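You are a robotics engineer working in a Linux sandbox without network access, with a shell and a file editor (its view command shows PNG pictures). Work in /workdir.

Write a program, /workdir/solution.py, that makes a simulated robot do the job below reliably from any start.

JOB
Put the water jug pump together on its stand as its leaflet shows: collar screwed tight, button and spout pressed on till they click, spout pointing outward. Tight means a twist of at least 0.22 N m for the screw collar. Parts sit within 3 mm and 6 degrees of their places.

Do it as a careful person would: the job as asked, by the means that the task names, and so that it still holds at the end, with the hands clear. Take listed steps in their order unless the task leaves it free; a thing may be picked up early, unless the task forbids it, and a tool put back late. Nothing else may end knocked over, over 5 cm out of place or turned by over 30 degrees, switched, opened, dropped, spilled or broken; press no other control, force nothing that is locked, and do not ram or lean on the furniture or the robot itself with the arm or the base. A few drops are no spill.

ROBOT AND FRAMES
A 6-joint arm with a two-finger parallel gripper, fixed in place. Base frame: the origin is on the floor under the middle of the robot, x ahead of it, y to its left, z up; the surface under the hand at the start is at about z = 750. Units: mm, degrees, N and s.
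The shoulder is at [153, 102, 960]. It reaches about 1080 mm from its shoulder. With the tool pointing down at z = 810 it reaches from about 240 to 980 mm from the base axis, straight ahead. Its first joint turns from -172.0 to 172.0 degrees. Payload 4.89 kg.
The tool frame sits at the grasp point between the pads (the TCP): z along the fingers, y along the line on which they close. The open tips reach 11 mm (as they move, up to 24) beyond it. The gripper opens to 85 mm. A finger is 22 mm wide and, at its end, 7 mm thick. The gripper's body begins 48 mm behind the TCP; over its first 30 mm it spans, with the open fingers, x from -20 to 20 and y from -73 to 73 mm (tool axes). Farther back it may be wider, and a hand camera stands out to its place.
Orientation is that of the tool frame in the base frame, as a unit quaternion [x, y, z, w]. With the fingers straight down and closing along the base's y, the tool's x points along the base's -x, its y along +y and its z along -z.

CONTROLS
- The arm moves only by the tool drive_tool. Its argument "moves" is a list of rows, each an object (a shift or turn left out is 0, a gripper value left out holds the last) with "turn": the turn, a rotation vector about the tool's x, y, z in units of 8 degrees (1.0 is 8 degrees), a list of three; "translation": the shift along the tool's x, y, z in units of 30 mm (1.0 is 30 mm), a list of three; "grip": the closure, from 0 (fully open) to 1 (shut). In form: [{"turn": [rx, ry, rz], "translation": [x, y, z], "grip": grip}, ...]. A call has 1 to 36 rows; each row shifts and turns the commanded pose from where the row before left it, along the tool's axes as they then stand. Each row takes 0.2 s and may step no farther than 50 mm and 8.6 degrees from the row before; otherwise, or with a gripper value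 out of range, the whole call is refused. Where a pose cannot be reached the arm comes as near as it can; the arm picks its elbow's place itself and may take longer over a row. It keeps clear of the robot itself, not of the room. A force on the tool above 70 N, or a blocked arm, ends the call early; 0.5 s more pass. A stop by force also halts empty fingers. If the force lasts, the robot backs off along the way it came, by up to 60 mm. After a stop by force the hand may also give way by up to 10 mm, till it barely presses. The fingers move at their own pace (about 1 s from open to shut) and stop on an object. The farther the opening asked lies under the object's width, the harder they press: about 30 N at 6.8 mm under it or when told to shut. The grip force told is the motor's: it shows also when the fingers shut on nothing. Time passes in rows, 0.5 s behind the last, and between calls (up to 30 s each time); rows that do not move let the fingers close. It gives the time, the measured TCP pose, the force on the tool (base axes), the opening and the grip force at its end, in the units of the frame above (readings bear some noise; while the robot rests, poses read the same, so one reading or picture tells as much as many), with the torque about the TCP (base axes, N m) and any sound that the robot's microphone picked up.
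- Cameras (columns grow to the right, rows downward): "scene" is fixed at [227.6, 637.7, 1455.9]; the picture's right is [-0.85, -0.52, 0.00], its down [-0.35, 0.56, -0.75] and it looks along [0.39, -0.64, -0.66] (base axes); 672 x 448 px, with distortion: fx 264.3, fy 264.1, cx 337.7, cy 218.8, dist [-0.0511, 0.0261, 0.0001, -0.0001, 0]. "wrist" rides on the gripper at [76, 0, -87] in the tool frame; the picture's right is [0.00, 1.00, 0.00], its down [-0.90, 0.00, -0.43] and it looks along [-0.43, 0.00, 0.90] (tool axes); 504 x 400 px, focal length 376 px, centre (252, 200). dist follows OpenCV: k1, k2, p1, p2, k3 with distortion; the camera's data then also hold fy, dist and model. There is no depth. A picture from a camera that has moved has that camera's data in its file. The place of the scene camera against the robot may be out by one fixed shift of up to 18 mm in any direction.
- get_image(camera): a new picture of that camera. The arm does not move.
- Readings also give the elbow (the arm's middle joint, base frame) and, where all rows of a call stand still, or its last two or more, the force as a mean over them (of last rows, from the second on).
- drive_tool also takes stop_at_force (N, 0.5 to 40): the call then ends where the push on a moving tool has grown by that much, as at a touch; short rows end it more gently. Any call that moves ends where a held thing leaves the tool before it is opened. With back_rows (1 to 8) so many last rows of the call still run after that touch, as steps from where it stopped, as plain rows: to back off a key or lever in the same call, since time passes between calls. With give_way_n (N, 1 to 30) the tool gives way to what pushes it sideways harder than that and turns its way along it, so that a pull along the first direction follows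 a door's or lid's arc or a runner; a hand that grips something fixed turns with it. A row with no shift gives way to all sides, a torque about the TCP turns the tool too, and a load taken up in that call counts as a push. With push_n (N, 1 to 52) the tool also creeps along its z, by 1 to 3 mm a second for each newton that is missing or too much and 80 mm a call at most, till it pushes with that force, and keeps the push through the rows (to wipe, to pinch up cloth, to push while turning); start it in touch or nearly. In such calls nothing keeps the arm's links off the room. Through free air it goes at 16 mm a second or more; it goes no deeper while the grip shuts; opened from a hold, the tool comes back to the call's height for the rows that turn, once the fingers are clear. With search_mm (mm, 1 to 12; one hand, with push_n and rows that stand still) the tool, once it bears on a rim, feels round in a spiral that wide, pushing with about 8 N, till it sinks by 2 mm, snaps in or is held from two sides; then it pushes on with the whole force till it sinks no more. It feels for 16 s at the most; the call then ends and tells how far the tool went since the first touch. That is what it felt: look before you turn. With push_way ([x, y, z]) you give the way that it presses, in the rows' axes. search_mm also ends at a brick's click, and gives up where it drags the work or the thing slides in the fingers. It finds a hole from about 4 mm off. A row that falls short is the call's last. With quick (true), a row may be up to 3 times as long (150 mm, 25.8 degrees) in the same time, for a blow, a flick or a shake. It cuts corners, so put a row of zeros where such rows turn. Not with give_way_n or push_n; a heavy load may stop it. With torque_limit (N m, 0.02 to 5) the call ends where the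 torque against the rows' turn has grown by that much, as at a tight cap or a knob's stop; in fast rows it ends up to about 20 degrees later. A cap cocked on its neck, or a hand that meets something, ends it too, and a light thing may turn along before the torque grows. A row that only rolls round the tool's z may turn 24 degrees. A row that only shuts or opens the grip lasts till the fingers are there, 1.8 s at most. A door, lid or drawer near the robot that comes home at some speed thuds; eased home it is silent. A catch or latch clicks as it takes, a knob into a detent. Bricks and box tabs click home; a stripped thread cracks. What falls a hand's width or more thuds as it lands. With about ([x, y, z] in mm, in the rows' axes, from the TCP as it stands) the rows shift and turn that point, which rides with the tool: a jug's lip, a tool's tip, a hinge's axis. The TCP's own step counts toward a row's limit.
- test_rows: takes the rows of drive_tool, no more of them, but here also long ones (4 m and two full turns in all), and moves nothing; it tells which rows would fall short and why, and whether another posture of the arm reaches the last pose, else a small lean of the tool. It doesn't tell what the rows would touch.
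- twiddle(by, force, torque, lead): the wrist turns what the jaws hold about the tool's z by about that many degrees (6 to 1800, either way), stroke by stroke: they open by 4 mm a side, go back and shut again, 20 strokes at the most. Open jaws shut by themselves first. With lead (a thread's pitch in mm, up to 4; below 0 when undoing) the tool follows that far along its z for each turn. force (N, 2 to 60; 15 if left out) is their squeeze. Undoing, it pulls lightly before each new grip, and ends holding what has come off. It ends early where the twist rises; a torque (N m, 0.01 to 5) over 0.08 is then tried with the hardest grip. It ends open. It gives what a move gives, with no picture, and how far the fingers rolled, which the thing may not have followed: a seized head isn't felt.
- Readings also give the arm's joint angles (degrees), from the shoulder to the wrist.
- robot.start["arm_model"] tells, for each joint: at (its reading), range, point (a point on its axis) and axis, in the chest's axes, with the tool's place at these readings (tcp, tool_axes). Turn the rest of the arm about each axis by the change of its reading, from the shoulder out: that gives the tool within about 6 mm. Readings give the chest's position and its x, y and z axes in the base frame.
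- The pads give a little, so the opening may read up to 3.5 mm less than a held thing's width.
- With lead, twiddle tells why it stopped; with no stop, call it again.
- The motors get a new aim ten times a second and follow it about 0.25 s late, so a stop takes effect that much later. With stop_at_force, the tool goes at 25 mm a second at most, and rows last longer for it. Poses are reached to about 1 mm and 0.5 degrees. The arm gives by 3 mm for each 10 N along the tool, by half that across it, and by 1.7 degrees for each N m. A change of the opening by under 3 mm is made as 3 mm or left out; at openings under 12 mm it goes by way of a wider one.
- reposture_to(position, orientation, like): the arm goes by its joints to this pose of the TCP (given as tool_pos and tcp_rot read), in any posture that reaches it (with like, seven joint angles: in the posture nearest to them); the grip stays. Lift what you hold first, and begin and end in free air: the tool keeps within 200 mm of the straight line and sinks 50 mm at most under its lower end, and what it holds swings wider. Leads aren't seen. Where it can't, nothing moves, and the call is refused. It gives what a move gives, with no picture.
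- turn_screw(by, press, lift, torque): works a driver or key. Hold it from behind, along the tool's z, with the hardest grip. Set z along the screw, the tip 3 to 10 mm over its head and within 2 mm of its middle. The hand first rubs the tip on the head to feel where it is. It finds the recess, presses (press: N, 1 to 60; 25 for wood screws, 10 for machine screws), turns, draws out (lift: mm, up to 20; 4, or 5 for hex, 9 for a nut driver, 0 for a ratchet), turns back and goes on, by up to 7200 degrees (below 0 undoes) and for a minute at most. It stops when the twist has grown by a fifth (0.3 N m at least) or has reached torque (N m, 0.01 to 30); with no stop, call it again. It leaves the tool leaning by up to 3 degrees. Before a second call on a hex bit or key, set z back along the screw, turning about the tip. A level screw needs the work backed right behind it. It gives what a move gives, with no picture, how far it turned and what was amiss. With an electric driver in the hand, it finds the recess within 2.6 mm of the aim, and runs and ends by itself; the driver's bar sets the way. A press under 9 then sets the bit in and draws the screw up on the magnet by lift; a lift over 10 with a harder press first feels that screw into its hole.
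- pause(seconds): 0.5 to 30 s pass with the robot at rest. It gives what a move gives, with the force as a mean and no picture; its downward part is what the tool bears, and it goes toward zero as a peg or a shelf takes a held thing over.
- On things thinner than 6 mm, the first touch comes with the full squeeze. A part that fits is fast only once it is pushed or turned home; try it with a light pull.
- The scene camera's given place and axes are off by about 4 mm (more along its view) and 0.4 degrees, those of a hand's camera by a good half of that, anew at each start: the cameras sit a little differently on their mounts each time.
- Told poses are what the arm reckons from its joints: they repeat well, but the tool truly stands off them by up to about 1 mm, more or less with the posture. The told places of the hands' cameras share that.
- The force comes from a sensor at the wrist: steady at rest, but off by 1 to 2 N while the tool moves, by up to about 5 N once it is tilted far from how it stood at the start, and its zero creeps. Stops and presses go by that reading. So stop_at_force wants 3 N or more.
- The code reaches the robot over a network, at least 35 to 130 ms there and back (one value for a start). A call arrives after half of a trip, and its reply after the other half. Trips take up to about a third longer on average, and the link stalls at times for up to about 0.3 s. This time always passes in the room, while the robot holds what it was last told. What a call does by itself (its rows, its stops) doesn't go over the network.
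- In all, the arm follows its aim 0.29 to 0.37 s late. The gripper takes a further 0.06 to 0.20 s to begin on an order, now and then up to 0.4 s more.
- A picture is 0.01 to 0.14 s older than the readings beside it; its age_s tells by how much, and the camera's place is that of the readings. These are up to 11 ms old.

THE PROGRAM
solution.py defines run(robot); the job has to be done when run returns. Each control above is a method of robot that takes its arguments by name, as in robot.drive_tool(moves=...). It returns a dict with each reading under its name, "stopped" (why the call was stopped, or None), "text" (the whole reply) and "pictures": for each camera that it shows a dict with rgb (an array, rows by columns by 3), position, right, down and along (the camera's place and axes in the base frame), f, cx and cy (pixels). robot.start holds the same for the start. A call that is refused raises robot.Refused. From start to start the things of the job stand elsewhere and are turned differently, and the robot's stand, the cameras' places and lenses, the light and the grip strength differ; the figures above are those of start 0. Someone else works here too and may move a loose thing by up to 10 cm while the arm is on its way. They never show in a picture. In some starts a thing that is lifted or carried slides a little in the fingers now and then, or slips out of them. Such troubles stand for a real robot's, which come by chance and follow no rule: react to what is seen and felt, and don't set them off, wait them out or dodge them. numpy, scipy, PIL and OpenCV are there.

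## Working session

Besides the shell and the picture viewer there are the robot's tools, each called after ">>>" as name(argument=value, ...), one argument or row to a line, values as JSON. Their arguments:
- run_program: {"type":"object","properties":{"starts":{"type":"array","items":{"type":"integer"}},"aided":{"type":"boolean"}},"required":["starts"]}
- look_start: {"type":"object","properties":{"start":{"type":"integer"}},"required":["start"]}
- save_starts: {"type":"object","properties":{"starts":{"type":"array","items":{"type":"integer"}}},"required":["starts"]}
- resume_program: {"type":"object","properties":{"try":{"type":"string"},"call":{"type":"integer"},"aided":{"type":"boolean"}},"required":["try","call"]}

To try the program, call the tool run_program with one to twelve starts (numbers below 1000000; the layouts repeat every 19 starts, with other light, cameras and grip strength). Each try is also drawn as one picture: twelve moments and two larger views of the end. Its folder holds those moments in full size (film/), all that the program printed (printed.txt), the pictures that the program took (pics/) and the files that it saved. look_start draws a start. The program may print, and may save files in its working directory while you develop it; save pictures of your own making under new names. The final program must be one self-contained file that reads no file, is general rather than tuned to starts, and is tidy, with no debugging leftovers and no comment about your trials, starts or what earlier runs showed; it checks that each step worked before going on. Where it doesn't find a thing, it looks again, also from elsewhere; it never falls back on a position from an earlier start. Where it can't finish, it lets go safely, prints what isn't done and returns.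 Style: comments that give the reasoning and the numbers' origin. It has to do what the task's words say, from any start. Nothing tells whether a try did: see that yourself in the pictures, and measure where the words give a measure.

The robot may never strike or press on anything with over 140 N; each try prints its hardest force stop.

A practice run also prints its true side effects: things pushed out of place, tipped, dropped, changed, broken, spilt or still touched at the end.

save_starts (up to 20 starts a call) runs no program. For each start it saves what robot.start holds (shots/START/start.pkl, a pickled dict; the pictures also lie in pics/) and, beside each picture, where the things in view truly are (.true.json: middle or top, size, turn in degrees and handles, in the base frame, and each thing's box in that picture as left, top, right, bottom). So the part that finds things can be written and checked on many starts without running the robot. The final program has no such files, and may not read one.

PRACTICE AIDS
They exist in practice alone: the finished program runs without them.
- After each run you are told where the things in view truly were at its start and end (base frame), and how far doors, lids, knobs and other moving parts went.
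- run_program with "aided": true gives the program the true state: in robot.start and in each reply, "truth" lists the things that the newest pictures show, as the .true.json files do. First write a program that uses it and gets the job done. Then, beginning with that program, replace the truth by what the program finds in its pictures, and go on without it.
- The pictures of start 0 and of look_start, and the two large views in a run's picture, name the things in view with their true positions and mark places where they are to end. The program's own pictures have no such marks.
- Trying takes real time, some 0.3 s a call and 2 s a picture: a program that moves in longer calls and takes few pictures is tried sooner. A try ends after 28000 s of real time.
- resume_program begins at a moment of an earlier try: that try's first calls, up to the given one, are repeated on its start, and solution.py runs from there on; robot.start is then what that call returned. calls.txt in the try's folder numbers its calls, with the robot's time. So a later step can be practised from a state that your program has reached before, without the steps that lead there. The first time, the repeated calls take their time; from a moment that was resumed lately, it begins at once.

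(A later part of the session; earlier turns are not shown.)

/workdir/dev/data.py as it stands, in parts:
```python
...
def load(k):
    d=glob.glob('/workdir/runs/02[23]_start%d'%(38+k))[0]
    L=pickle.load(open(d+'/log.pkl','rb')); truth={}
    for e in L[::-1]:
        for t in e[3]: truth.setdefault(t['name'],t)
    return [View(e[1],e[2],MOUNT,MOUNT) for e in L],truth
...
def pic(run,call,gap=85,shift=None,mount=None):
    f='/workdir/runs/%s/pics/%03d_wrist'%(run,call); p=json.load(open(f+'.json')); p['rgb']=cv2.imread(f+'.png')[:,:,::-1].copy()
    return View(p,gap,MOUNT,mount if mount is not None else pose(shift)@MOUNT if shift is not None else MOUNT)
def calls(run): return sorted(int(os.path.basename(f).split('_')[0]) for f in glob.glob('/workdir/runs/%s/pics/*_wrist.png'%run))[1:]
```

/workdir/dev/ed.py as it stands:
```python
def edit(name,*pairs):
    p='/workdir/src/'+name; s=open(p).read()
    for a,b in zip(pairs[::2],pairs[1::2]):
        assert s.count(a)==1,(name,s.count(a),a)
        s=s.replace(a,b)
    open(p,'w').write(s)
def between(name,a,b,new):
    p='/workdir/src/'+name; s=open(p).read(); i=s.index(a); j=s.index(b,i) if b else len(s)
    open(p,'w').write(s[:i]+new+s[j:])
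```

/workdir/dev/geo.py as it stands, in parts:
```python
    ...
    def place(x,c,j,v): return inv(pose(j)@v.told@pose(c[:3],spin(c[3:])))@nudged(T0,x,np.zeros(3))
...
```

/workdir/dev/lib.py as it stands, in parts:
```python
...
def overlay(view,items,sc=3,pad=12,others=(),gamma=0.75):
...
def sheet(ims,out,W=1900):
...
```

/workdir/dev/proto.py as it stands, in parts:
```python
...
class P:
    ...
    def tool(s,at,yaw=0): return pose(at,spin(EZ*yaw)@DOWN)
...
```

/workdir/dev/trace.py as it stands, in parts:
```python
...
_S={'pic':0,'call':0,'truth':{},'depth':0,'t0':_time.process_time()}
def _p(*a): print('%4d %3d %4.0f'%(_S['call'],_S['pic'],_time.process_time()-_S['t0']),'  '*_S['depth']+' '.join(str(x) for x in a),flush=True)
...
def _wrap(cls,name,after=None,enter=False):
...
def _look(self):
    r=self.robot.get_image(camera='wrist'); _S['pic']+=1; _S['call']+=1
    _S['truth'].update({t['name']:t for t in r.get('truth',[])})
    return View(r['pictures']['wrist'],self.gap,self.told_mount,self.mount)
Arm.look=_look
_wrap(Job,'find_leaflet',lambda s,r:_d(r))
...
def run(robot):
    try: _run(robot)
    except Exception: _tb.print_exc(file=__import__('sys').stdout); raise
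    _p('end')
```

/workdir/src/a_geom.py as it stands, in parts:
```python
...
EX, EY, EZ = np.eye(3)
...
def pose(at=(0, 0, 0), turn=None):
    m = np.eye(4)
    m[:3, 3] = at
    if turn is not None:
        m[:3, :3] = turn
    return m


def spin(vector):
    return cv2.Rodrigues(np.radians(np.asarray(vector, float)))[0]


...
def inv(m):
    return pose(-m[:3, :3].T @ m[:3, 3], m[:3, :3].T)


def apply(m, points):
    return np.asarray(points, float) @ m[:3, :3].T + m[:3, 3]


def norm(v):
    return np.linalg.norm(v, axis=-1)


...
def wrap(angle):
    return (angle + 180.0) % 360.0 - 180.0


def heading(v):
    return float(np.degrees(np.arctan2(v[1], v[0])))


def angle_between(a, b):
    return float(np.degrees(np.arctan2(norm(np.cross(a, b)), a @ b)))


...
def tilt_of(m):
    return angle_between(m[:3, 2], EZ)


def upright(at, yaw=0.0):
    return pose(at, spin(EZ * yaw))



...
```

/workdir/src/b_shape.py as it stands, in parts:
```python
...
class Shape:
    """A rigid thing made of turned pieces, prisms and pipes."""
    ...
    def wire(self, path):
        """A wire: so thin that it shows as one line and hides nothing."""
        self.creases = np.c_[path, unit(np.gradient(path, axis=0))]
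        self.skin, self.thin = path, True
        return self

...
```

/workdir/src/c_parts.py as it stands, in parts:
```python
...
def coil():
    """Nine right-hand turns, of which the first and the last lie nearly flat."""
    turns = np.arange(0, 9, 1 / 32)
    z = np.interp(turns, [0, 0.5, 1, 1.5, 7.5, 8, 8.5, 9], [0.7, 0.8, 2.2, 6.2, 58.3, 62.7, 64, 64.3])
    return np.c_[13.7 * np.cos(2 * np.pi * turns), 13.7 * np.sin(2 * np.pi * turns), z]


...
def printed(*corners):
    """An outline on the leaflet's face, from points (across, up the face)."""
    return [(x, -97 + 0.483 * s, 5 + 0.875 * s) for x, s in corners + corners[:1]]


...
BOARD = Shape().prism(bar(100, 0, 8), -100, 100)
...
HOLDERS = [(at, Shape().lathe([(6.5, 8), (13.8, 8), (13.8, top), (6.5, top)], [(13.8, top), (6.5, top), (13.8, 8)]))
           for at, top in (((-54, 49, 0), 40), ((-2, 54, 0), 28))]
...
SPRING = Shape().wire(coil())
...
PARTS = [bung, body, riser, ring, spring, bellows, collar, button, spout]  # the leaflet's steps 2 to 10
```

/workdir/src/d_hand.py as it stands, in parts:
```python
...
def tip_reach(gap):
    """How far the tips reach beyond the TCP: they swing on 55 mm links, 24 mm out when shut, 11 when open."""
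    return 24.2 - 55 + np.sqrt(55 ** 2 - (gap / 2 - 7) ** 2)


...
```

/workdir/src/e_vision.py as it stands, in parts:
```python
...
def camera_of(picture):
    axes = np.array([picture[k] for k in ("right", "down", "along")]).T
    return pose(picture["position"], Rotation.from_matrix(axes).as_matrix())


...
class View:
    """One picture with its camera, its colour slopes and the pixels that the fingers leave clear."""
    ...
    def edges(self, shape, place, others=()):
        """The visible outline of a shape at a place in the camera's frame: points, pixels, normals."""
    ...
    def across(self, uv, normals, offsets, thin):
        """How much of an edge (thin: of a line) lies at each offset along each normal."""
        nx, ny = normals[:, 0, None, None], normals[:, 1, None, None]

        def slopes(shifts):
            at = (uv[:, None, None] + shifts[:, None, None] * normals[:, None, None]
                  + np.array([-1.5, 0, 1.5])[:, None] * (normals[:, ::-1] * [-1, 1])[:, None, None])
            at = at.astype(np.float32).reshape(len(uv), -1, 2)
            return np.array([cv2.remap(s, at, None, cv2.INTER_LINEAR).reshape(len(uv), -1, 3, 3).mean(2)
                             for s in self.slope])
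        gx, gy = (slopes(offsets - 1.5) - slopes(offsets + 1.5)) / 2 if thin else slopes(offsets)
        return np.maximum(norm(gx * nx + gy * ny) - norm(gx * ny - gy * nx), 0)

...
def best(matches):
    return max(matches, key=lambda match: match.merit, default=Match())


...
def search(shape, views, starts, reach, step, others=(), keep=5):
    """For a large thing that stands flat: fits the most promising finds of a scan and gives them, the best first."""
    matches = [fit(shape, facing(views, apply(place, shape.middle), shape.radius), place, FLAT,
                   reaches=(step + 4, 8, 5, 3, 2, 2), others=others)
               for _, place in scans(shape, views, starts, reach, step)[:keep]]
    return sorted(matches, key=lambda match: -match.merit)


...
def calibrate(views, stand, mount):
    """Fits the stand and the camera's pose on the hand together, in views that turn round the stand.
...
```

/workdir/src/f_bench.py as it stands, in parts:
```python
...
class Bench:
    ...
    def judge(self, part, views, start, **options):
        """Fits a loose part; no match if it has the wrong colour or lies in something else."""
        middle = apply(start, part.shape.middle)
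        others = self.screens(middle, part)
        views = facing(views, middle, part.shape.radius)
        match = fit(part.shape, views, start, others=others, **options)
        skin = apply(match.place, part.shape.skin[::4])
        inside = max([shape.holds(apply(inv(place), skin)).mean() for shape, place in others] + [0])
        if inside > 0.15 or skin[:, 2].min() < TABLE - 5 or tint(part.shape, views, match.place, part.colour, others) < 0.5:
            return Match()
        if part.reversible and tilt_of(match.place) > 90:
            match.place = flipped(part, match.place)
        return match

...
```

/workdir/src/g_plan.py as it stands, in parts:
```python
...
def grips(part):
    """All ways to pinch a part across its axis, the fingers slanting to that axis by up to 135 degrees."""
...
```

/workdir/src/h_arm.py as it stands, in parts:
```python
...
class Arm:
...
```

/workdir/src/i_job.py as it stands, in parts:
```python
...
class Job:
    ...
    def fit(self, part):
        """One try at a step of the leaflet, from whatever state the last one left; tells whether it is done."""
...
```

View /workdir/pics/a.png

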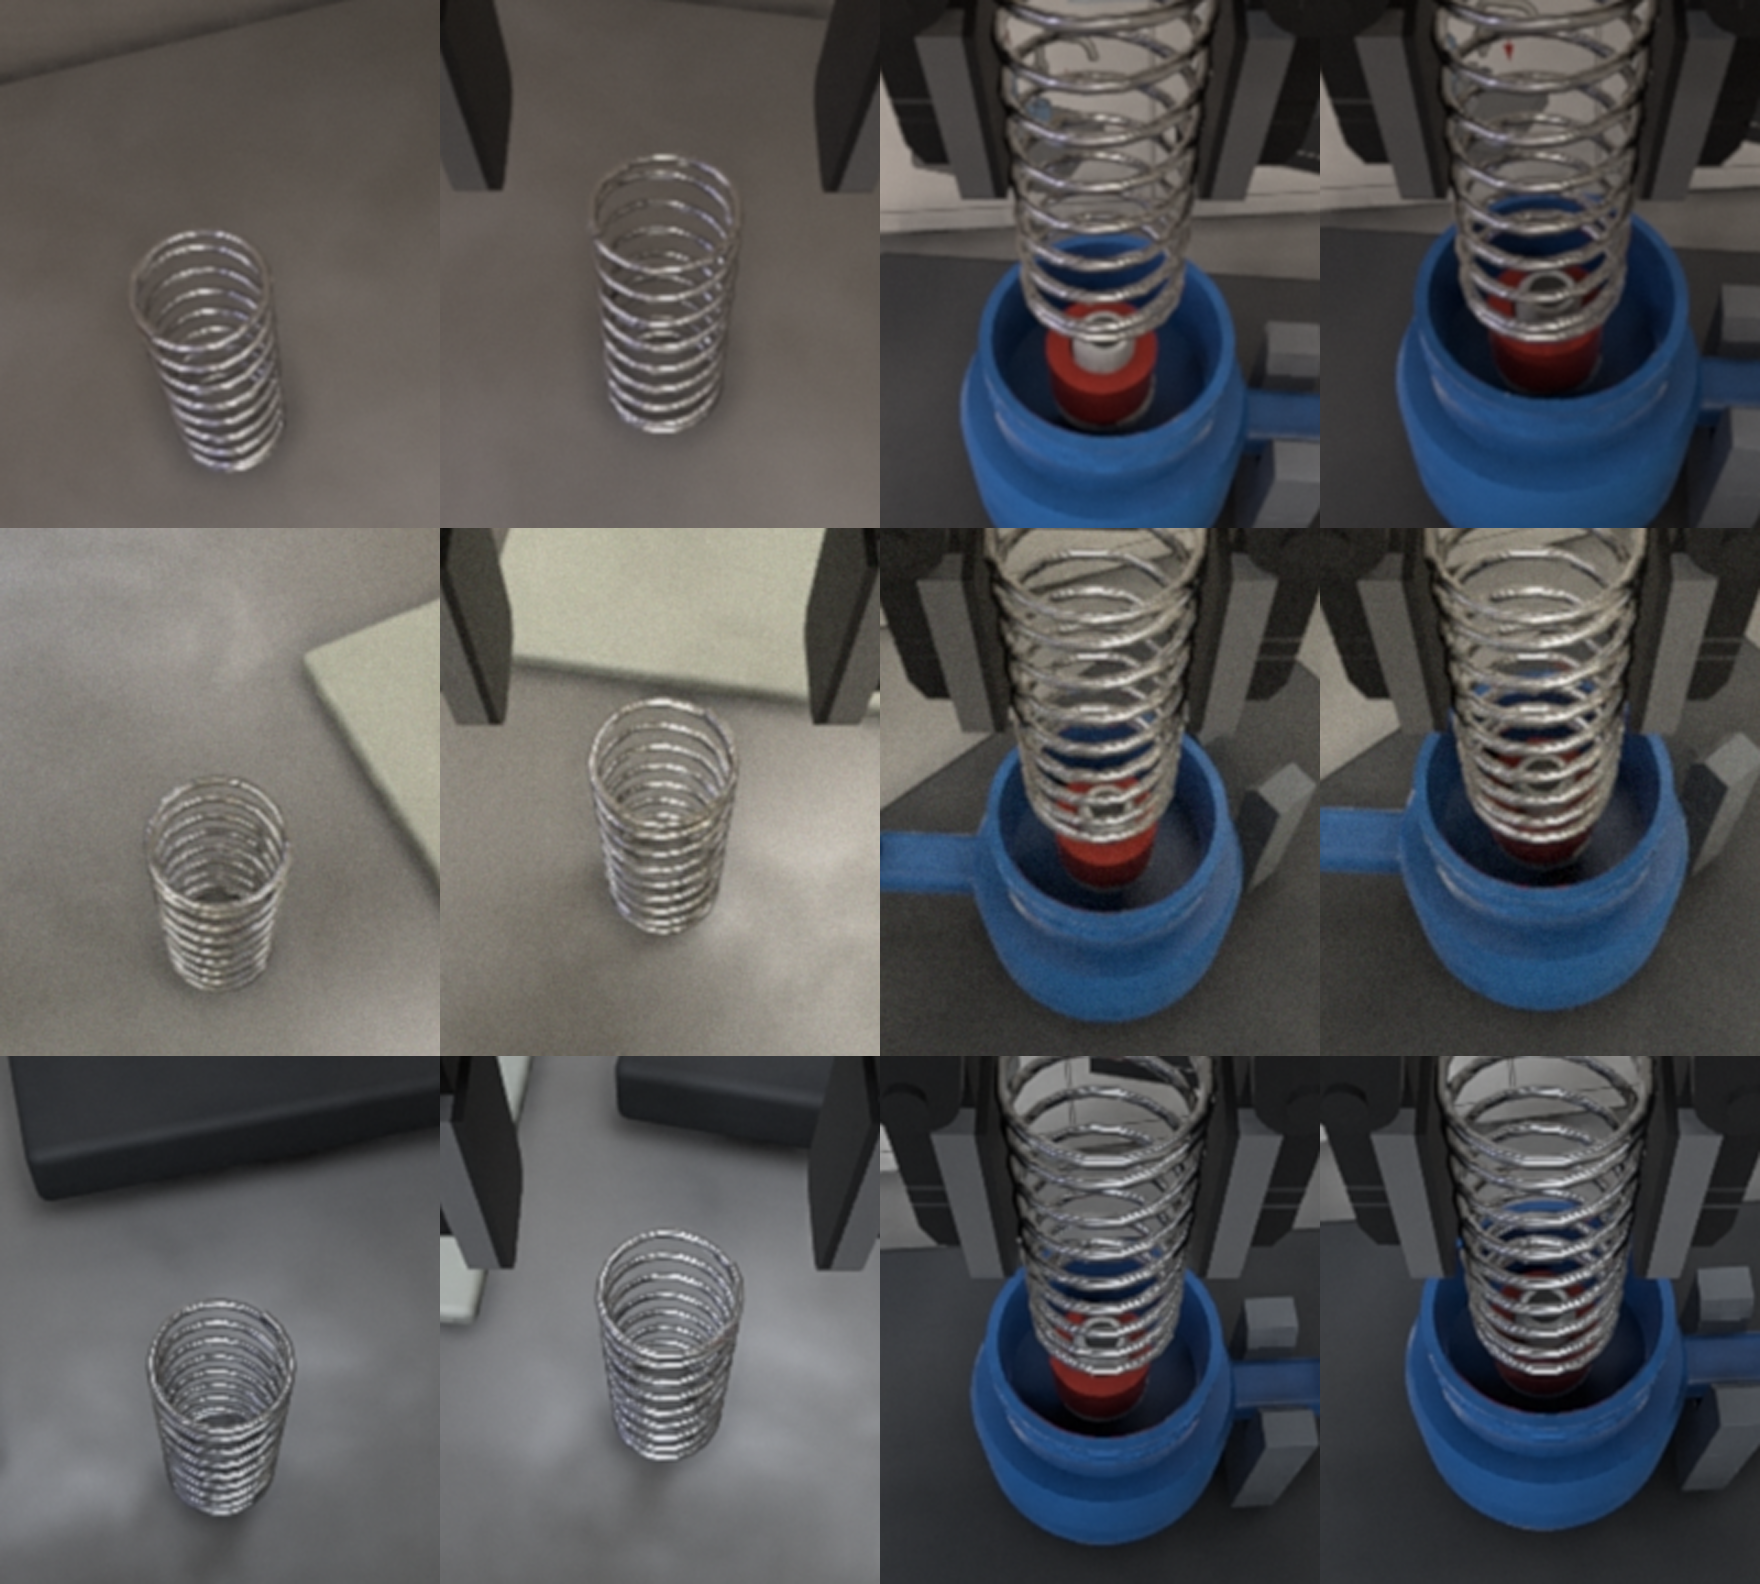

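```bash
cd /workdir; cat > /tmp/s.py <<'EOF'
exec(open('/workdir/dev/data.py').read())
def across(self, uv, normals, offsets, thin):
        nx, ny = normals[:, 0, None, None], normals[:, 1, None, None]
        def slopes(shifts):
            at = (uv[:, None, None] + shifts[:, None, None] * normals[:, None, None]
                  + np.array([-1.5, 0, 1.5])[:, None] * (normals[:, ::-1] * [-1, 1])[:, None, None])
            at = at.astype(np.float32).reshape(len(uv), -1, 2)
            return np.array([cv2.remap(s, at, None, cv2.INTER_LINEAR).reshape(len(uv), -1, 3, 3).mean(2) for s in self.slope])
        gx, gy = (slopes(offsets - 1.5) - slopes(offsets + 1.5)) / 2 if thin else slopes(offsets)
        if thin: return np.maximum((gx * nx + gy * ny).sum(-1)/1.73 - norm(gx * ny - gy * nx), 0)
        return np.maximum(norm(gx * nx + gy * ny) - norm(gx * ny - gy * nx), 0)
if 'pol' in sys.argv: View.across=across
D=[('029_start1',49,(-1.8,.7,1),10),('029_start1',62,(-1.8,.7,1),0),('029_start0',49,(.3,-1.1,-2.6),0),('028_start14',52,(-1.4,.8,-6.4),0),('028_start14',69,(-1.4,.8,-6.4),0),('028_start14',103,(-1.4,.8,-6.4),0)]
def told(run):
    v=pic(run,0); 
ims=[]
for run,n,sh,sl in D:
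    C=calls(run); p=json.load(open('/workdir/runs/%s/pics/%03d_wrist.json'%(run,C[n-1])))
    v=pic(run,C[n-1],29.5,shift=sh)
    g=[g for g in grips(spring) if abs(angle_between(g.held[:3,2],-EZ)-sl)<1][:2]
    R=[]
    for gg in g[:1+(sl>0)]:
      for ph in range(0,360,30):
        m=fit(SPRING,[v],v.tool@gg.held@upright((0,0,0),ph),(3,3,3,4,4,30),reaches=(6,4,3,2,2,2)); R.append((m.share,ph,m,gg))
    print(run,n,' '.join('%.2f'%r[0] for r in R)); s,ph,m,gg=max(R,key=lambda r:r[0]); h=inv(v.tool)@m.place
    print('   ',ph,apply(h,SPRING.middle)-apply(gg.held,SPRING.middle),h[:3,2],heading((inv(gg.held)@h)[:3,0]))
    ims.append(overlay(v,[(SPRING,m.place)],sc=4))
sheet(ims,'pics/a.png',1600)
EOF
OMP_NUM_THREADS=1 python3 /tmp/s.py;OMP_NUM_THREADS=1 python3 /tmp/s.py pol
```

```text
029_start1 49 0.42 0.42 0.43 0.44 0.45 0.44 0.43 0.44 0.42 0.44 0.44 0.43 0.61 0.60 0.55 0.52 0.52 0.41 0.48 0.49 0.49 0.52 0.61 0.61
    0 [-0.56  0.2   0.94] [-0.18  0.   -0.98] -16.26462882628706
029_start1 62 0.51 0.52 0.53 0.59 0.63 0.62 0.62 0.54 0.51 0.50 0.46 0.49
    120 [0.42 0.44 0.35] [-0.01 -0.01 -1.  ] 127.26750600573737
029_start0 49 0.51 0.52 0.51 0.53 0.50 0.46 0.44 0.41 0.41 0.45 0.47 0.48
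    90 [-0.98 -0.72  1.48] [-0.02 -0.01 -1.  ] 67.47353895742506
028_start14 52 0.62 0.57 0.55 0.49 0.56 0.64 0.64 0.61 0.65 0.62 0.62 0.62
    240 [-2.46 -0.16  3.56] [-0.    0.02 -1.  ] -114.87013020625463
028_start14 69 0.63 0.61 0.62 0.63 0.59 0.54 0.54 0.57 0.62 0.66 0.66 0.65
    270 [-0.79 -0.02  1.22] [-0.    0.01 -1.  ] -52.079720372378596
028_start14 103 0.60 0.60 0.60 0.51 0.56 0.60 0.63 0.65 0.65 0.64 0.64 0.59
    240 [-1.18 -0.05  1.6 ] [-0.    0.01 -1.  ] -109.92720140539494
029_start1 49 0.30 0.28 0.29 0.32 0.30 0.33 0.30 0.31 0.24 0.27 0.28 0.28 0.45 0.46 0.46 0.48 0.41 0.32 0.33 0.33 0.35 0.44 0.45 0.46
    90 [-2.68  0.4   1.41] [-0.21 -0.02 -0.98] 100.17484674231434
029_start1 62 0.41 0.52 0.52 0.52 0.50 0.51 0.52 0.52 0.53 0.52 0.48 0.30
    240 [-1.26  0.47  1.62] [-0.03 -0.01 -1.  ] -155.0129441928094
029_start0 49 0.46 0.45 0.43 0.43 0.41 0.36 0.27 0.25 0.24 0.46 0.48 0.46
    300 [ 1.32 -0.73 -0.  ] [-0.    0.01 -1.  ] -41.38753400161152
028_start14 52 0.36 0.39 0.37 0.45 0.48 0.49 0.50 0.48 0.50 0.51 0.50 0.49
    270 [-0.58  0.18 -1.06] [ 0.01  0.01 -1.  ] -68.294878183299
028_start14 69 0.51 0.49 0.48 0.39 0.37 0.44 0.44 0.44 0.48 0.48 0.49 0.50
    0 [-3.21 -0.31  4.29] [-0.03  0.01 -1.  ] 7.235591551126475
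028_start14 103 0.51 0.32 0.47 0.46 0.49 0.52 0.51 0.51 0.51 0.50 0.51 0.50
    150 [0.2  0.16 0.39] [ 0.01  0.01 -1.  ] -177.47499483160425
```

View /workdir/pics/a.png

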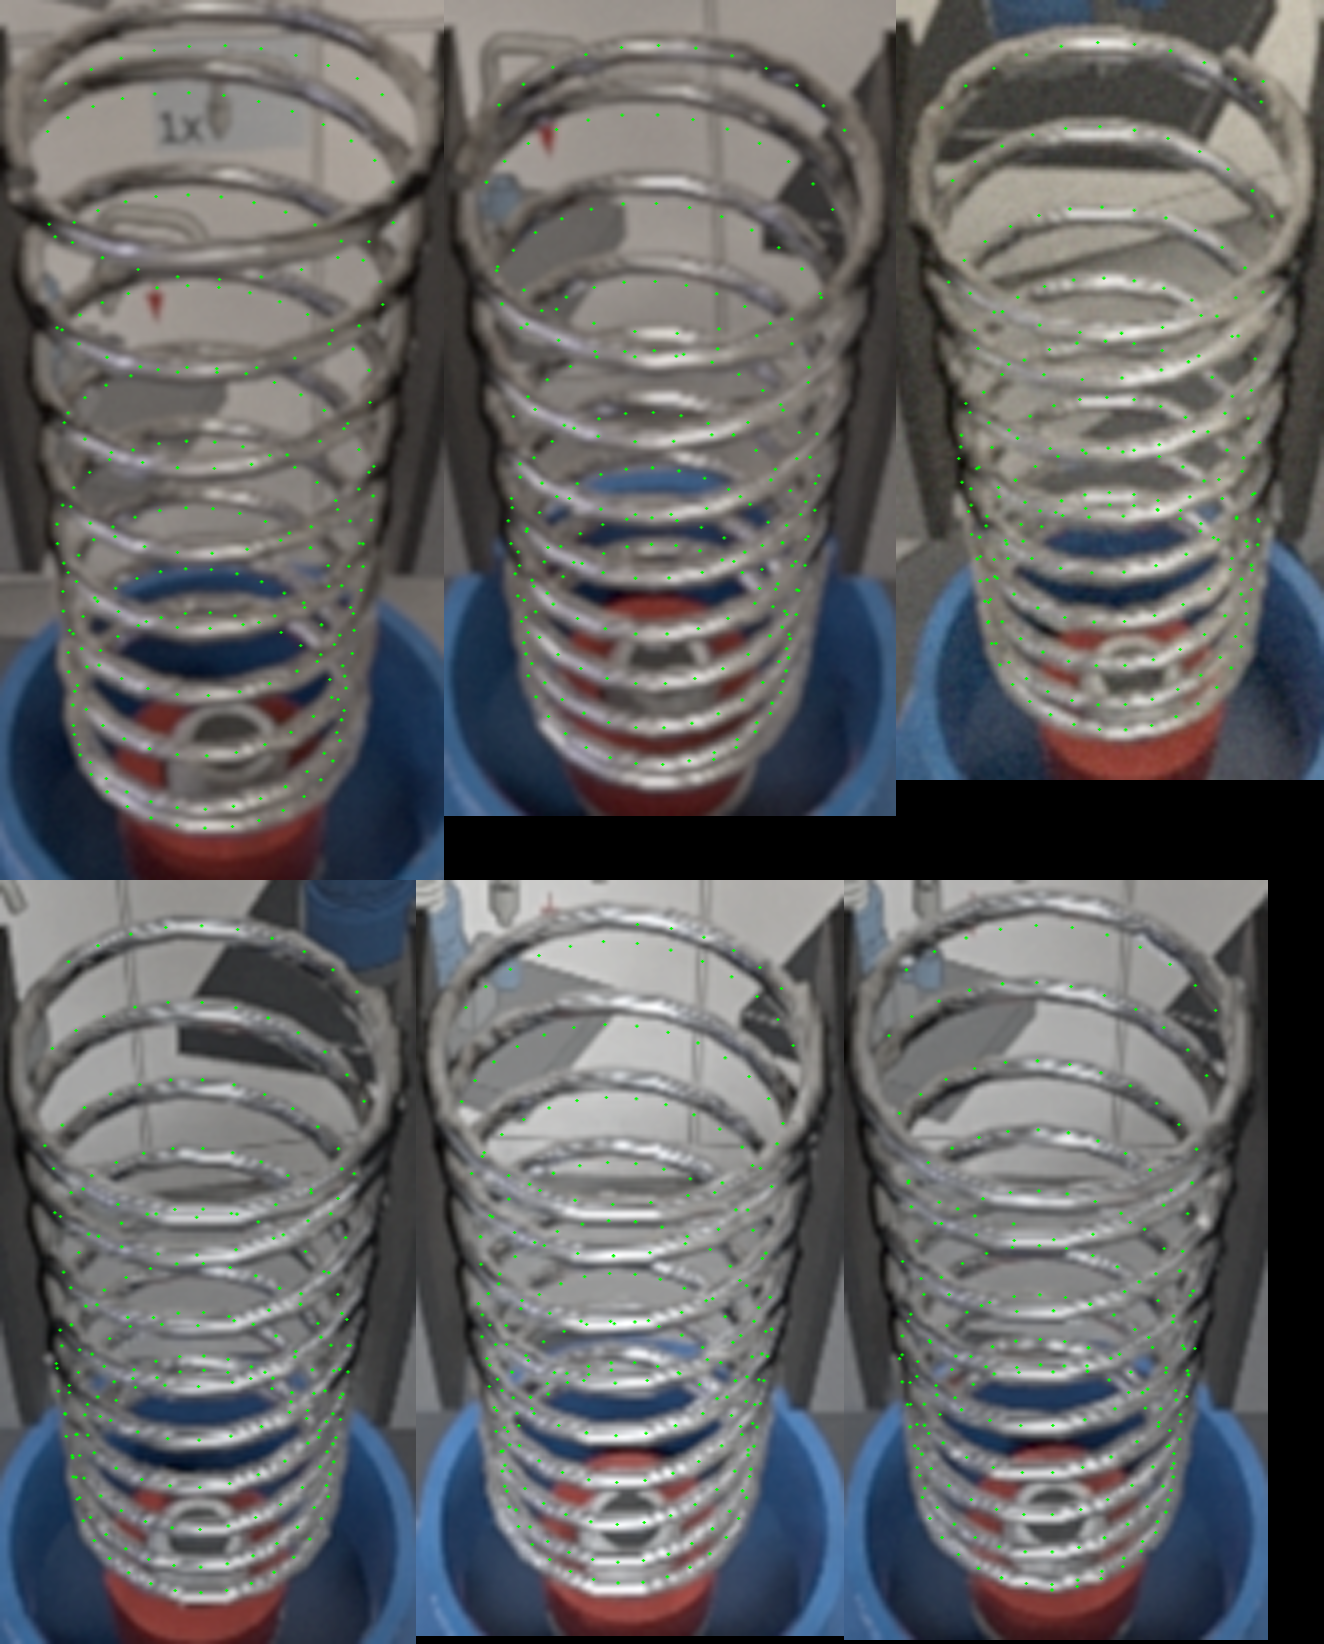

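```bash
cd /workdir; ls shots | tr '\n' ' '; cat >> dev/data.py <<'EOF'
class Run:
    """Pictures of a traced run, with the calibrated mount."""
    def __init__(s,run):
        s.run=run; s.C=calls(run); f='/workdir/cache/%s.pkl'%run
        if os.path.exists('/workdir/runs/%s/log.pkl'%run):
            s.log=pickle.load(open('/workdir/runs/%s/log.pkl'%run,'rb')); s.told,s.mount,s.stand=s.log['told'],s.log['mount'],s.log['stand']; return
        s.log=None
        st=pickle.load(open('/workdir/shots/%s/start.pkl'%run.split('start')[1],'rb'))
        s.told=s.mount=inv(pose(st['tool_pos'],Rotation.from_quat(st['tcp_rot']).as_matrix()))@camera_of(st['pictures']['wrist'])
        if not os.path.exists(f):
            import re
            m=re.search(r'\d+ +(\d+) +\d+ explore +stand \[([^\]]*)\] t\S+ y(\S+)',open('/workdir/runs/%s/printed.txt'%run).read())
            n=int(m[1]); pickle.dump(calibrate([s(k) for k in range(n-3,n+1)],upright([float(x) for x in m[2].split()],float(m[3])),s.told)[1:],open(f,'wb'))
        s.stand,s.mount=pickle.load(open(f,'rb'))
    def __call__(s,n,gap=85):
        if s.log: gap=s.log['pics'][n]['gap']
        f='/workdir/runs/%s/pics/%03d_wrist'%(s.run,s.C[n-1]); p=json.load(open(f+'.json')); p['rgb']=cv2.imread(f+'.png')[:,:,::-1].copy()
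        return View(p,gap,s.told,s.mount)
    def bench(s,n):
        e=s.log['pics'][n]; b=Bench(e['leaflet']); b.stand=e['stand']; N={p.name:p for p in PARTS}
        b.boards=[(BOARD,p) for p in e['boards']]; b.holders=[(HOLDERS[k][1],p) for k,p in e['holders']]
        b.loose={N[k]:v for k,v in e['loose'].items()}; b.seated={N[k]:v for k,v in e['seated'].items()}; return b
EOF
python3 - <<'EOF'
s=open('/workdir/dev/trace.py').read()
s=s.replace("""    return View(r['pictures']['wrist'],self.gap,self.told_mount,self.mount)
Arm.look=_look""","""    j=_S['job']; b=j.bench; e=dict(gap=self.gap,truth=dict(_S['truth']),held=j.grip and (j.grip.part.name,j.grip.held.copy(),j.grip.width))
    if b: e.update(leaflet=b.leaflet,stand=b.stand,boards=[p for _,p in b.boards],holders=[(int(s is HOLDERS[1][1]),p) for s,p in b.holders],loose={p.name:v.copy() for p,v in b.loose.items()},seated={p.name:v.copy() for p,v in b.seated.items()})
    _L['pics'][_S['pic']]=e; _L.update(told=self.told_mount,mount=self.mount,stand=b and b.stand)
    return View(r['pictures']['wrist'],self.gap,self.told_mount,self.mount)
Arm.look=_look
_L={'pics':{}}
_wrap(Job,'__init__',lambda s,r,*a:_S.update(job=s))""")
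s=s.replace("""    _p('end')""","""    finally: _pickle.dump(_L,open('log.pkl','wb'))
    _p('end')""")
open('/workdir/dev/trace.py','w').write(s)
EOF
cat > /tmp/c.py <<'EOF'
exec(open('/workdir/dev/data.py').read())
for r in ('028_start14','029_start0','029_start1'):
    R=Run(r); print(R.stand[:3,3],(R.mount-R.told)[:3,3])
for t in json.load(open(glob.glob('/workdir/shots/0/*wrist.true.json')[0] if glob.glob('/workdir/shots/0/*wrist.true.json') else glob.glob('/workdir/shots/0/*/*scene.true.json')[0])): print(t)
EOF
OMP_NUM_THREADS=1 python3 /tmp/c.py | cut -c1-200
```

```text
0 1 10 11 12 13 14 15 16 17 18 2 3 4 5 6 7 8 9 [654.28  97.97 749.77] [-1.43  0.8  -6.24]
[635.94 -60.17 749.93] [ 0.33 -1.13 -2.67]
[687.85  93.57 749.85] [-1.77  0.75  1.11]
time_s
things
```

```bash
cd /workdir; cat > /tmp/s.py <<'EOF'
exec(open('/workdir/dev/data.py').read())
R={k:Run(r) for k,r in ((14,'028_start14'),(0,'029_start0'),(1,'029_start1'))}
def ridge(tap,pol):
  def across(self, uv, normals, offsets, thin):
        nx, ny = normals[:, 0, None, None], normals[:, 1, None, None]
        def slopes(shifts):
            at = (uv[:, None, None] + shifts[:, None, None] * normals[:, None, None]
                  + np.array([-1.5, 0, 1.5])[:, None] * (normals[:, ::-1] * [-1, 1])[:, None, None])
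            at = at.astype(np.float32).reshape(len(uv), -1, 2)
            return np.array([cv2.remap(s, at, None, cv2.INTER_LINEAR).reshape(len(uv), -1, 3, 3).mean(2) for s in self.slope])
        gx, gy = (slopes(offsets - tap) - slopes(offsets + tap)) / 2 if thin else slopes(offsets)
        if thin and pol: return np.maximum((gx * nx + gy * ny).sum(-1)/1.73 - norm(gx * ny - gy * nx), 0)
        return np.maximum(norm(gx * nx + gy * ny) - norm(gx * ny - gy * nx), 0)
  return across
if __name__=='__main__':
  cases=[(14,(49,50,51),(497.3,160.2,750.3),-57),(0,(46,47,48),(477.9,191.5,750),-27),(1,(45,46,47),(894.8,406.1,750),128)]
  for tap,pol in ((1.5,0),(1.5,1),(1.0,1)):
    View.across=ridge(tap,pol); print(tap,pol); ims=[]
    for k,ns,at,yaw in cases:
        V=[R[k](n) for n in ns]
        M=[fit(SPRING,V,upright(at,yaw+ph),(3,3,0.1,.1,.1,.1),reaches=(4,3,2,2)) for ph in range(0,360,30)]
        print(' '.join('%.2f'%m.share for m in M)); m=best(M); m=fit(SPRING,V,m.place,(3,3,3,3,3,30)); print('   ',m.place[:3,3]-at,tilt_of(m.place),wrap(heading(m.place[:3,0])-yaw),m.share)
        ims+=[overlay(v,[(SPRING,m.place)],sc=4) for v in V]
  sheet(ims,'pics/a.png',1900)
EOF
OMP_NUM_THREADS=1 python3 /tmp/s.py
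```

```text
1.5 0
0.58 0.60 0.58 0.60 0.62 0.59 0.60 0.60 0.59 0.59 0.58 0.59
    [ 0.43 -0.   -0.07] 0.7285376456909612 94.76949876470178 0.6189795337303917
0.54 0.56 0.54 0.52 0.54 0.55 0.55 0.53 0.53 0.46 0.52 0.54
    [ 0.45 -0.4   0.27] 0.4802689683475326 25.452429723158787 0.5578999073878188
0.61 0.63 0.63 0.51 0.52 0.54 0.54 0.54 0.53 0.49 0.54 0.57
    [ 0.79 -0.01 -1.08] 0.2094530306638366 20.652117617576607 0.643193476681657
1.5 1
0.44 0.43 0.39 0.35 0.37 0.35 0.32 0.34 0.37 0.39 0.42 0.44
    [0.15 0.84 0.78] 0.3202584046990873 15.848156139361436 0.4547668818254237
0.44 0.44 0.41 0.38 0.35 0.32 0.31 0.32 0.34 0.37 0.40 0.42
    [ 0.07 -0.4   0.84] 0.1906210338239544 25.64571041292146 0.4436352174601476
0.52 0.53 0.51 0.47 0.43 0.40 0.21 0.32 0.34 0.38 0.42 0.47
    [ 0.41  0.11 -0.7 ] 0.25319466920380396 13.355461851511535 0.5420261266196557
1.0 1
0.50 0.49 0.43 0.40 0.39 0.36 0.37 0.38 0.40 0.43 0.47 0.49
    [0.11 0.65 0.58] 0.16658018514664674 10.303830408836689 0.5034875155658978
0.49 0.48 0.45 0.42 0.38 0.34 0.34 0.34 0.36 0.39 0.43 0.46
    [ 0.09 -0.34  0.36] 0.198264413864249 13.20595713282168 0.4904569970084779
0.54 0.55 0.54 0.49 0.45 0.41 0.21 0.33 0.36 0.39 0.44 0.50
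    [ 0.4   0.16 -0.74] 0.26777965603759685 9.896016809046898 0.556586049241816
```

View /workdir/pics/a.png

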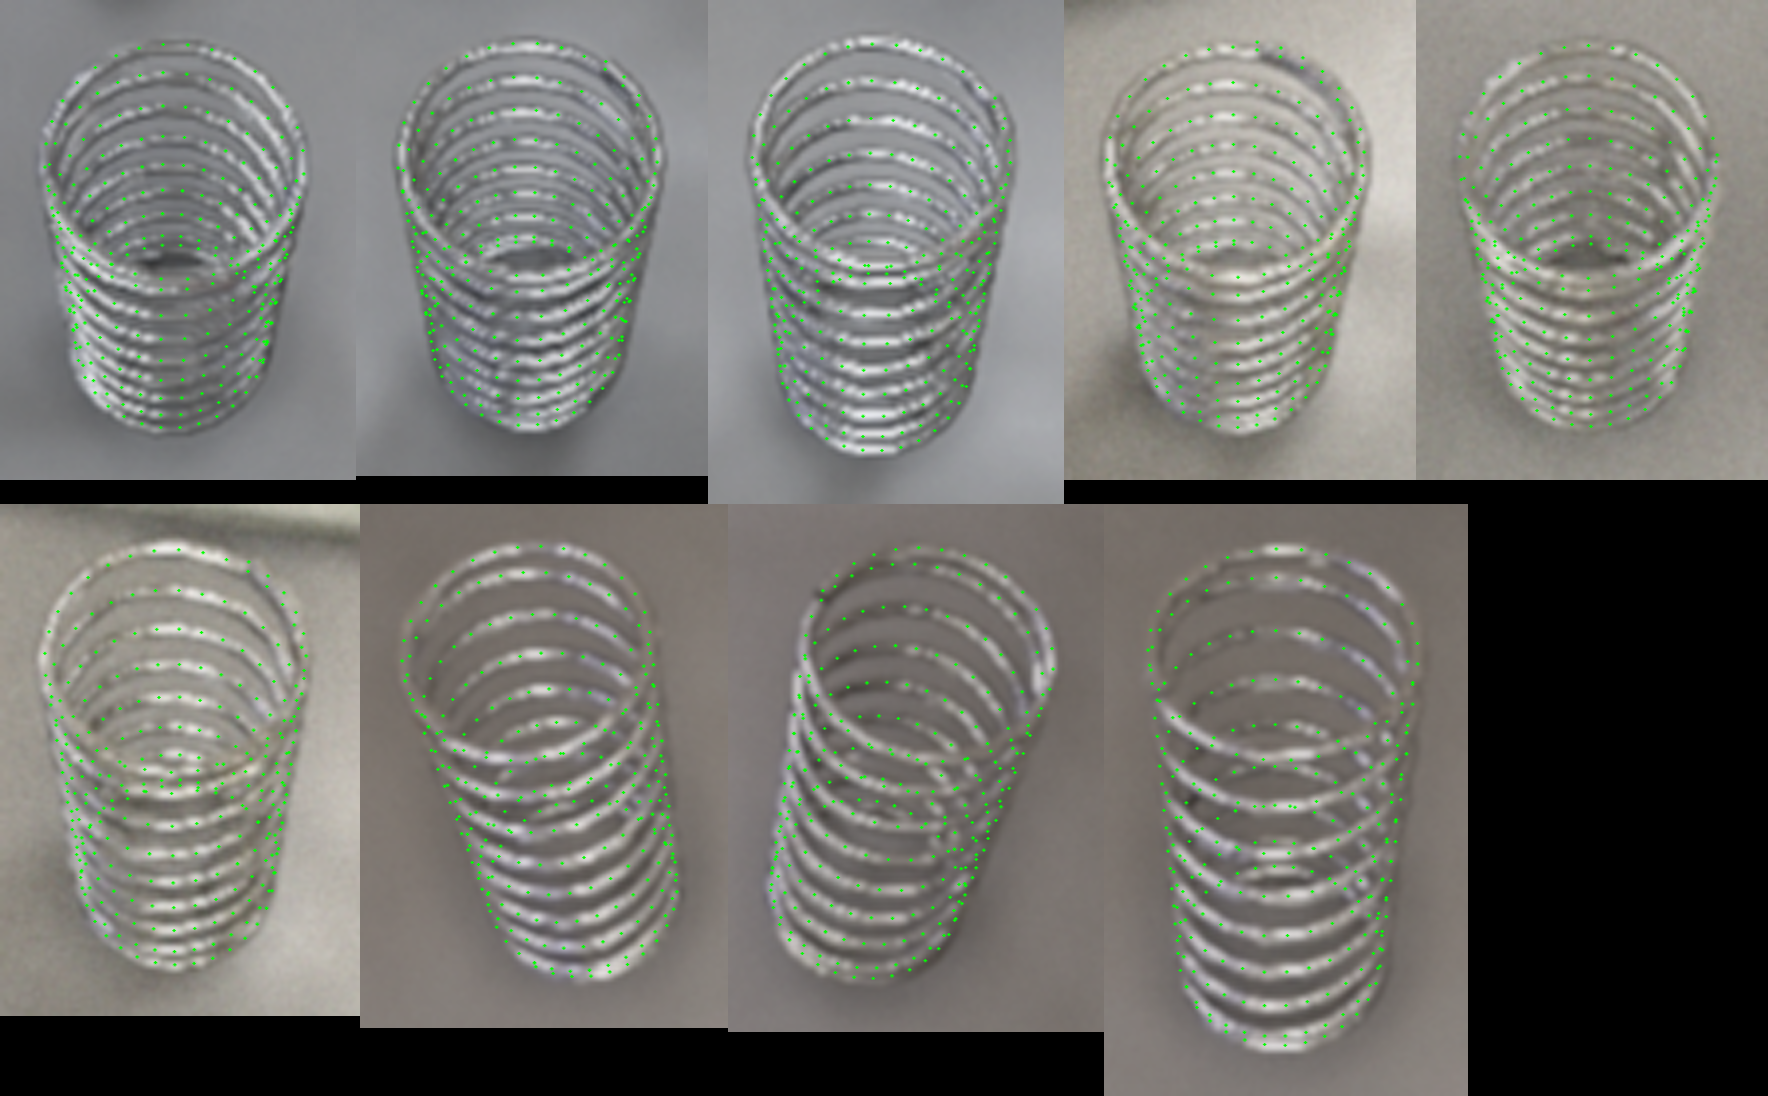

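```bash
cd /workdir; cat > /tmp/s2.py <<'EOF'
__name__='x'; exec(open('/tmp/s.py').read())
from scipy.optimize import minimize
View.across=ridge(1.0,1)
cases=[(14,(49,50,51),(497.3,160.2,750.3),-57),(0,(46,47,48),(477.9,191.5,750),-27),(1,(45,46,47),(894.8,406.1,750),128)]
VV=[([R[k](n) for n in ns],upright(at,yaw+5)) for k,ns,at,yaw in cases]
def shape(p):
    turns=np.arange(0,9,1/32); z=np.interp(turns,[0,.5,1,1.5,2,7,7.5,8,8.5,9],np.r_[p[1:6],p[6]-p[1:6][::-1]])
    return Shape().wire(np.c_[p[0]*np.cos(2*np.pi*turns),p[0]*np.sin(2*np.pi*turns),z])
p=np.array([13.7,.7,.9,2.25,6.45,10.7,65])
def score(p,P):
    s=shape(p); t=0
    for (V,_),T in zip(VV,P):
        for v in V:
            _,uv,n=v.edges(s,inv(v.camera)@T); g=v.across(uv,n,np.zeros(1),True)[:,0]; t+=np.mean(g**2/(g**2+v.faint**2))
    return t/9
P=[T for _,T in VV]
for it in range(5):
    P=[fit(shape(p),V,T,(3,3,3,3,3,30),reaches=(3,2,2)).place for (V,_),T in zip(VV,P)]
    r=minimize(lambda q:-score(q,P),p,method='Powell',options=dict(xtol=.03,ftol=1e-3,direc=np.eye(7)*.2),bounds=[(x-1,x+1) for x in p]); 
    if -r.fun>score(p,P): p=r.x
    print(p,-r.fun,[(T[:3,3]-T0[:3,3],round(heading((inv(T0)@T)[:3,0]))) for T,(_,T0) in zip(P,VV)])
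EOF
OMP_NUM_THREADS=1 python3 /tmp/s2.py
```

```text
[13.56  1.24  0.52  1.89  6.89 10.75 65.  ] 0.5652516815667998 [(array([0.08, 0.56, 0.55]), 10), (array([ 0.12, -0.32,  0.28]), 17), (array([ 0.42,  0.16, -0.91]), 7)]
[13.52  1.45  0.37  1.46  6.73 10.9  65.  ] 0.5705761419868747 [(array([-0.05,  0.52,  0.83]), 5), (array([-0.  , -0.33,  0.65]), 16), (array([ 0.18, -0.02, -0.5 ]), 3)]
[13.5   1.13  0.49  1.31  6.82 10.79 65.02] 0.5745413265226139 [(array([-0.06,  0.54,  0.86]), 3), (array([-0.03, -0.34,  0.72]), 13), (array([ 0.2 , -0.05, -0.45]), 3)]
[13.49  0.9   0.5   1.51  6.82 10.83 65.12] 0.5734852803265308 [(array([-0.04,  0.54,  0.82]), 1), (array([-0.03, -0.32,  0.68]), 12), (array([ 0.22, -0.04, -0.43]), 4)]
[13.49  1.1   0.44  1.52  6.57 10.78 65.12] 0.5728002337344734 [(array([-0.03,  0.53,  0.76]), 0), (array([-0.01, -0.31,  0.64]), 12), (array([ 0.23, -0.07, -0.53]), 2)]
```

```bash
cd /workdir; cat > /tmp/e.py <<'EOF'
exec(open('/workdir/dev/ed.py').read())
edit('c_parts.py','[0, 0.5, 1, 1.5, 7.5, 8, 8.5, 9], [0.7, 0.8, 2.2, 6.2, 58.3, 62.7, 64, 64.3]','[0, 1, 8, 9], [0.7, 1.9, 63.1, 64.3]','13.7 * np.cos(2 * np.pi * turns), 13.7 *','13.5 * np.cos(2 * np.pi * turns), 13.5 *')
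edit('e_vision.py','''        gx, gy = (slopes(offsets - 1.5) - slopes(offsets + 1.5)) / 2 if thin else slopes(offsets)
        return np.maximum(norm(gx * nx + gy * ny) - norm(gx * ny - gy * nx), 0)
''','''        gx, gy = (slopes(offsets - 1) - slopes(offsets + 1)) / 2 if thin else slopes(offsets)
        strength = (gx * nx + gy * ny).sum(-1) / np.sqrt(3) if thin else norm(gx * nx + gy * ny)
        return np.maximum(strength - norm(gx * ny - gy * nx), 0)
''','(thin: of a line)','(thin: of a bright line)')
edit('f_bench.py','''        skin = apply(match.place, part.shape.skin[::4])
''','''        # The bulk of a coil or of the body fits in any turn about its axis; the rest has to be tried all round.
        turns = range(90, 360, 90) if part is spring else range(20, 360, 20) if part is body else ()
        if match.share > 0.2:
            match = best([match] + [fit(part.shape, views, match.place @ upright((0, 0, 0), turn), others=others, **options)
                                    for turn in turns])
        skin = apply(match.place, part.shape.skin[::4])
''')
EOF
python3 /tmp/e.py; cat > /tmp/s2.py <<'EOF'
exec(open('/workdir/dev/data.py').read())
R={k:Run(r) for k,r in ((14,'028_start14'),(0,'029_start0'),(1,'029_start1'))}
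ims=[]
for k,n,sl in ((1,48,10),(1,49,10),(1,61,0),(1,62,0),(0,49,0),(0,50,0),(14,52,0),(14,53,0),(14,56,0),(14,69,0),(14,103,0)):
    v=R[k](n,29.5)
    gg=[g for g in grips(spring) if abs(angle_between(g.held[:3,2],-EZ)-sl)<1][int(sl>0)]
    M=[fit(SPRING,[v],v.tool@gg.held@upright((0,0,0),ph),(3,3,3,4,4,30),reaches=(6,4,3,2,2,2)) for ph in range(0,360,45)]
    m=best(M); h=inv(v.tool)@m.place
    print(k,n,' '.join('%.2f'%m.share for m in M),apply(h,SPRING.middle)-apply(gg.held,SPRING.middle),h[:3,2],round(heading((inv(gg.held)@h)[:3,0])))
    pinch=pose(EZ*(tip_reach(29.5)-6)); W=[]
    for a in (-30,-15,0,15,30):
      for dx,dz in ((0,10),(0,20),(5,0),(-5,0),(0,-10)):
        w=fit(SPRING,[v],v.tool@pose((dx,0,dz))@pinch@pose(turn=spin(EY*a))@inv(pinch)@h,(2,2,2,4,4,8),reaches=(6,4,2,2)); d=norm(apply(w.place,SPRING.bounds*EZ)-apply(m.place,SPRING.bounds*EZ)).max()
        if d>4: W.append((round(w.merit/m.merit,2),round(d)))
    print('    ',sorted(W)[::-1][:4])
    ims.append(overlay(v,[(SPRING,m.place)],sc=3))
sheet(ims,'pics/a.png',2000)
EOF
OMP_NUM_THREADS=1 python3 /tmp/s2.py
```

```text
1 48 0.47 0.51 0.51 0.34 0.31 0.33 0.39 0.40 [-2.38  0.15  0.97] [-0.2  -0.01 -0.98] 103
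     [(0.83, 9), (0.74, 9), (0.56, 8), (0.52, 12)]
1 49 0.50 0.49 0.50 0.41 0.34 0.34 0.33 0.47 [-2.38  0.19  0.8 ] [-0.2  -0.01 -0.98] 108
     [(0.91, 9), (0.83, 9), (0.51, 12), (0.47, 14)]
1 61 0.31 0.50 0.50 0.49 0.52 0.50 0.51 0.33 [-0.98  0.05  2.62] [-0.02 -0.01 -1.  ] 152
     [(0.87, 9), (0.84, 6), (0.78, 9), (0.69, 8)]
1 62 0.44 0.52 0.51 0.50 0.51 0.53 0.52 0.30 [-0.73  0.2   0.6 ] [-0.02 -0.01 -1.  ] -142
     [(0.9, 5), (0.89, 9), (0.74, 9), (0.65, 19)]
0 49 0.46 0.44 0.38 0.37 0.25 0.42 0.45 0.46 [ 1.7   0.33 -1.39] [ 0.01  0.   -1.  ] -33
     [(0.77, 9), (0.73, 9), (0.58, 24), (0.58, 18)]
0 50 0.47 0.47 0.37 0.38 0.28 0.44 0.49 0.49 [ 2.02  0.35 -1.42] [ 0.01  0.01 -1.  ] -54
     [(0.73, 9), (0.73, 9), (0.59, 19), (0.58, 19)]
14 52 0.49 0.36 0.37 0.37 0.47 0.50 0.52 0.52 [ 0.18  0.36 -1.66] [ 0.01  0.   -1.  ] -43
     [(0.86, 10), (0.84, 6), (0.76, 6), (0.75, 19)]
14 53 0.53 0.52 0.37 0.40 0.52 0.56 0.56 0.55 [ 0.85  0.38 -2.28] [ 0.01  0.01 -1.  ] -68
     [(0.87, 9), (0.83, 10), (0.78, 6), (0.69, 19)]
14 56 0.34 0.38 0.40 0.42 0.51 0.51 0.50 0.50 [0.67 0.5  0.1 ] [-0.02  0.   -1.  ] -160
     [(0.86, 7), (0.78, 10), (0.75, 9), (0.75, 6)]
14 69 0.53 0.52 0.51 0.51 0.48 0.50 0.48 0.49 [-1.9   0.    3.27] [-0.02  0.01 -1.  ] 9
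     [(0.89, 9), (0.84, 9), (0.78, 19), (0.77, 19)]
14 103 0.55 0.53 0.35 0.53 0.50 0.53 0.54 0.55 [-1.94  0.27  2.64] [-0.02 -0.   -1.  ] -24
     [(0.89, 8), (0.8, 10), (0.75, 24), (0.73, 19)]
```

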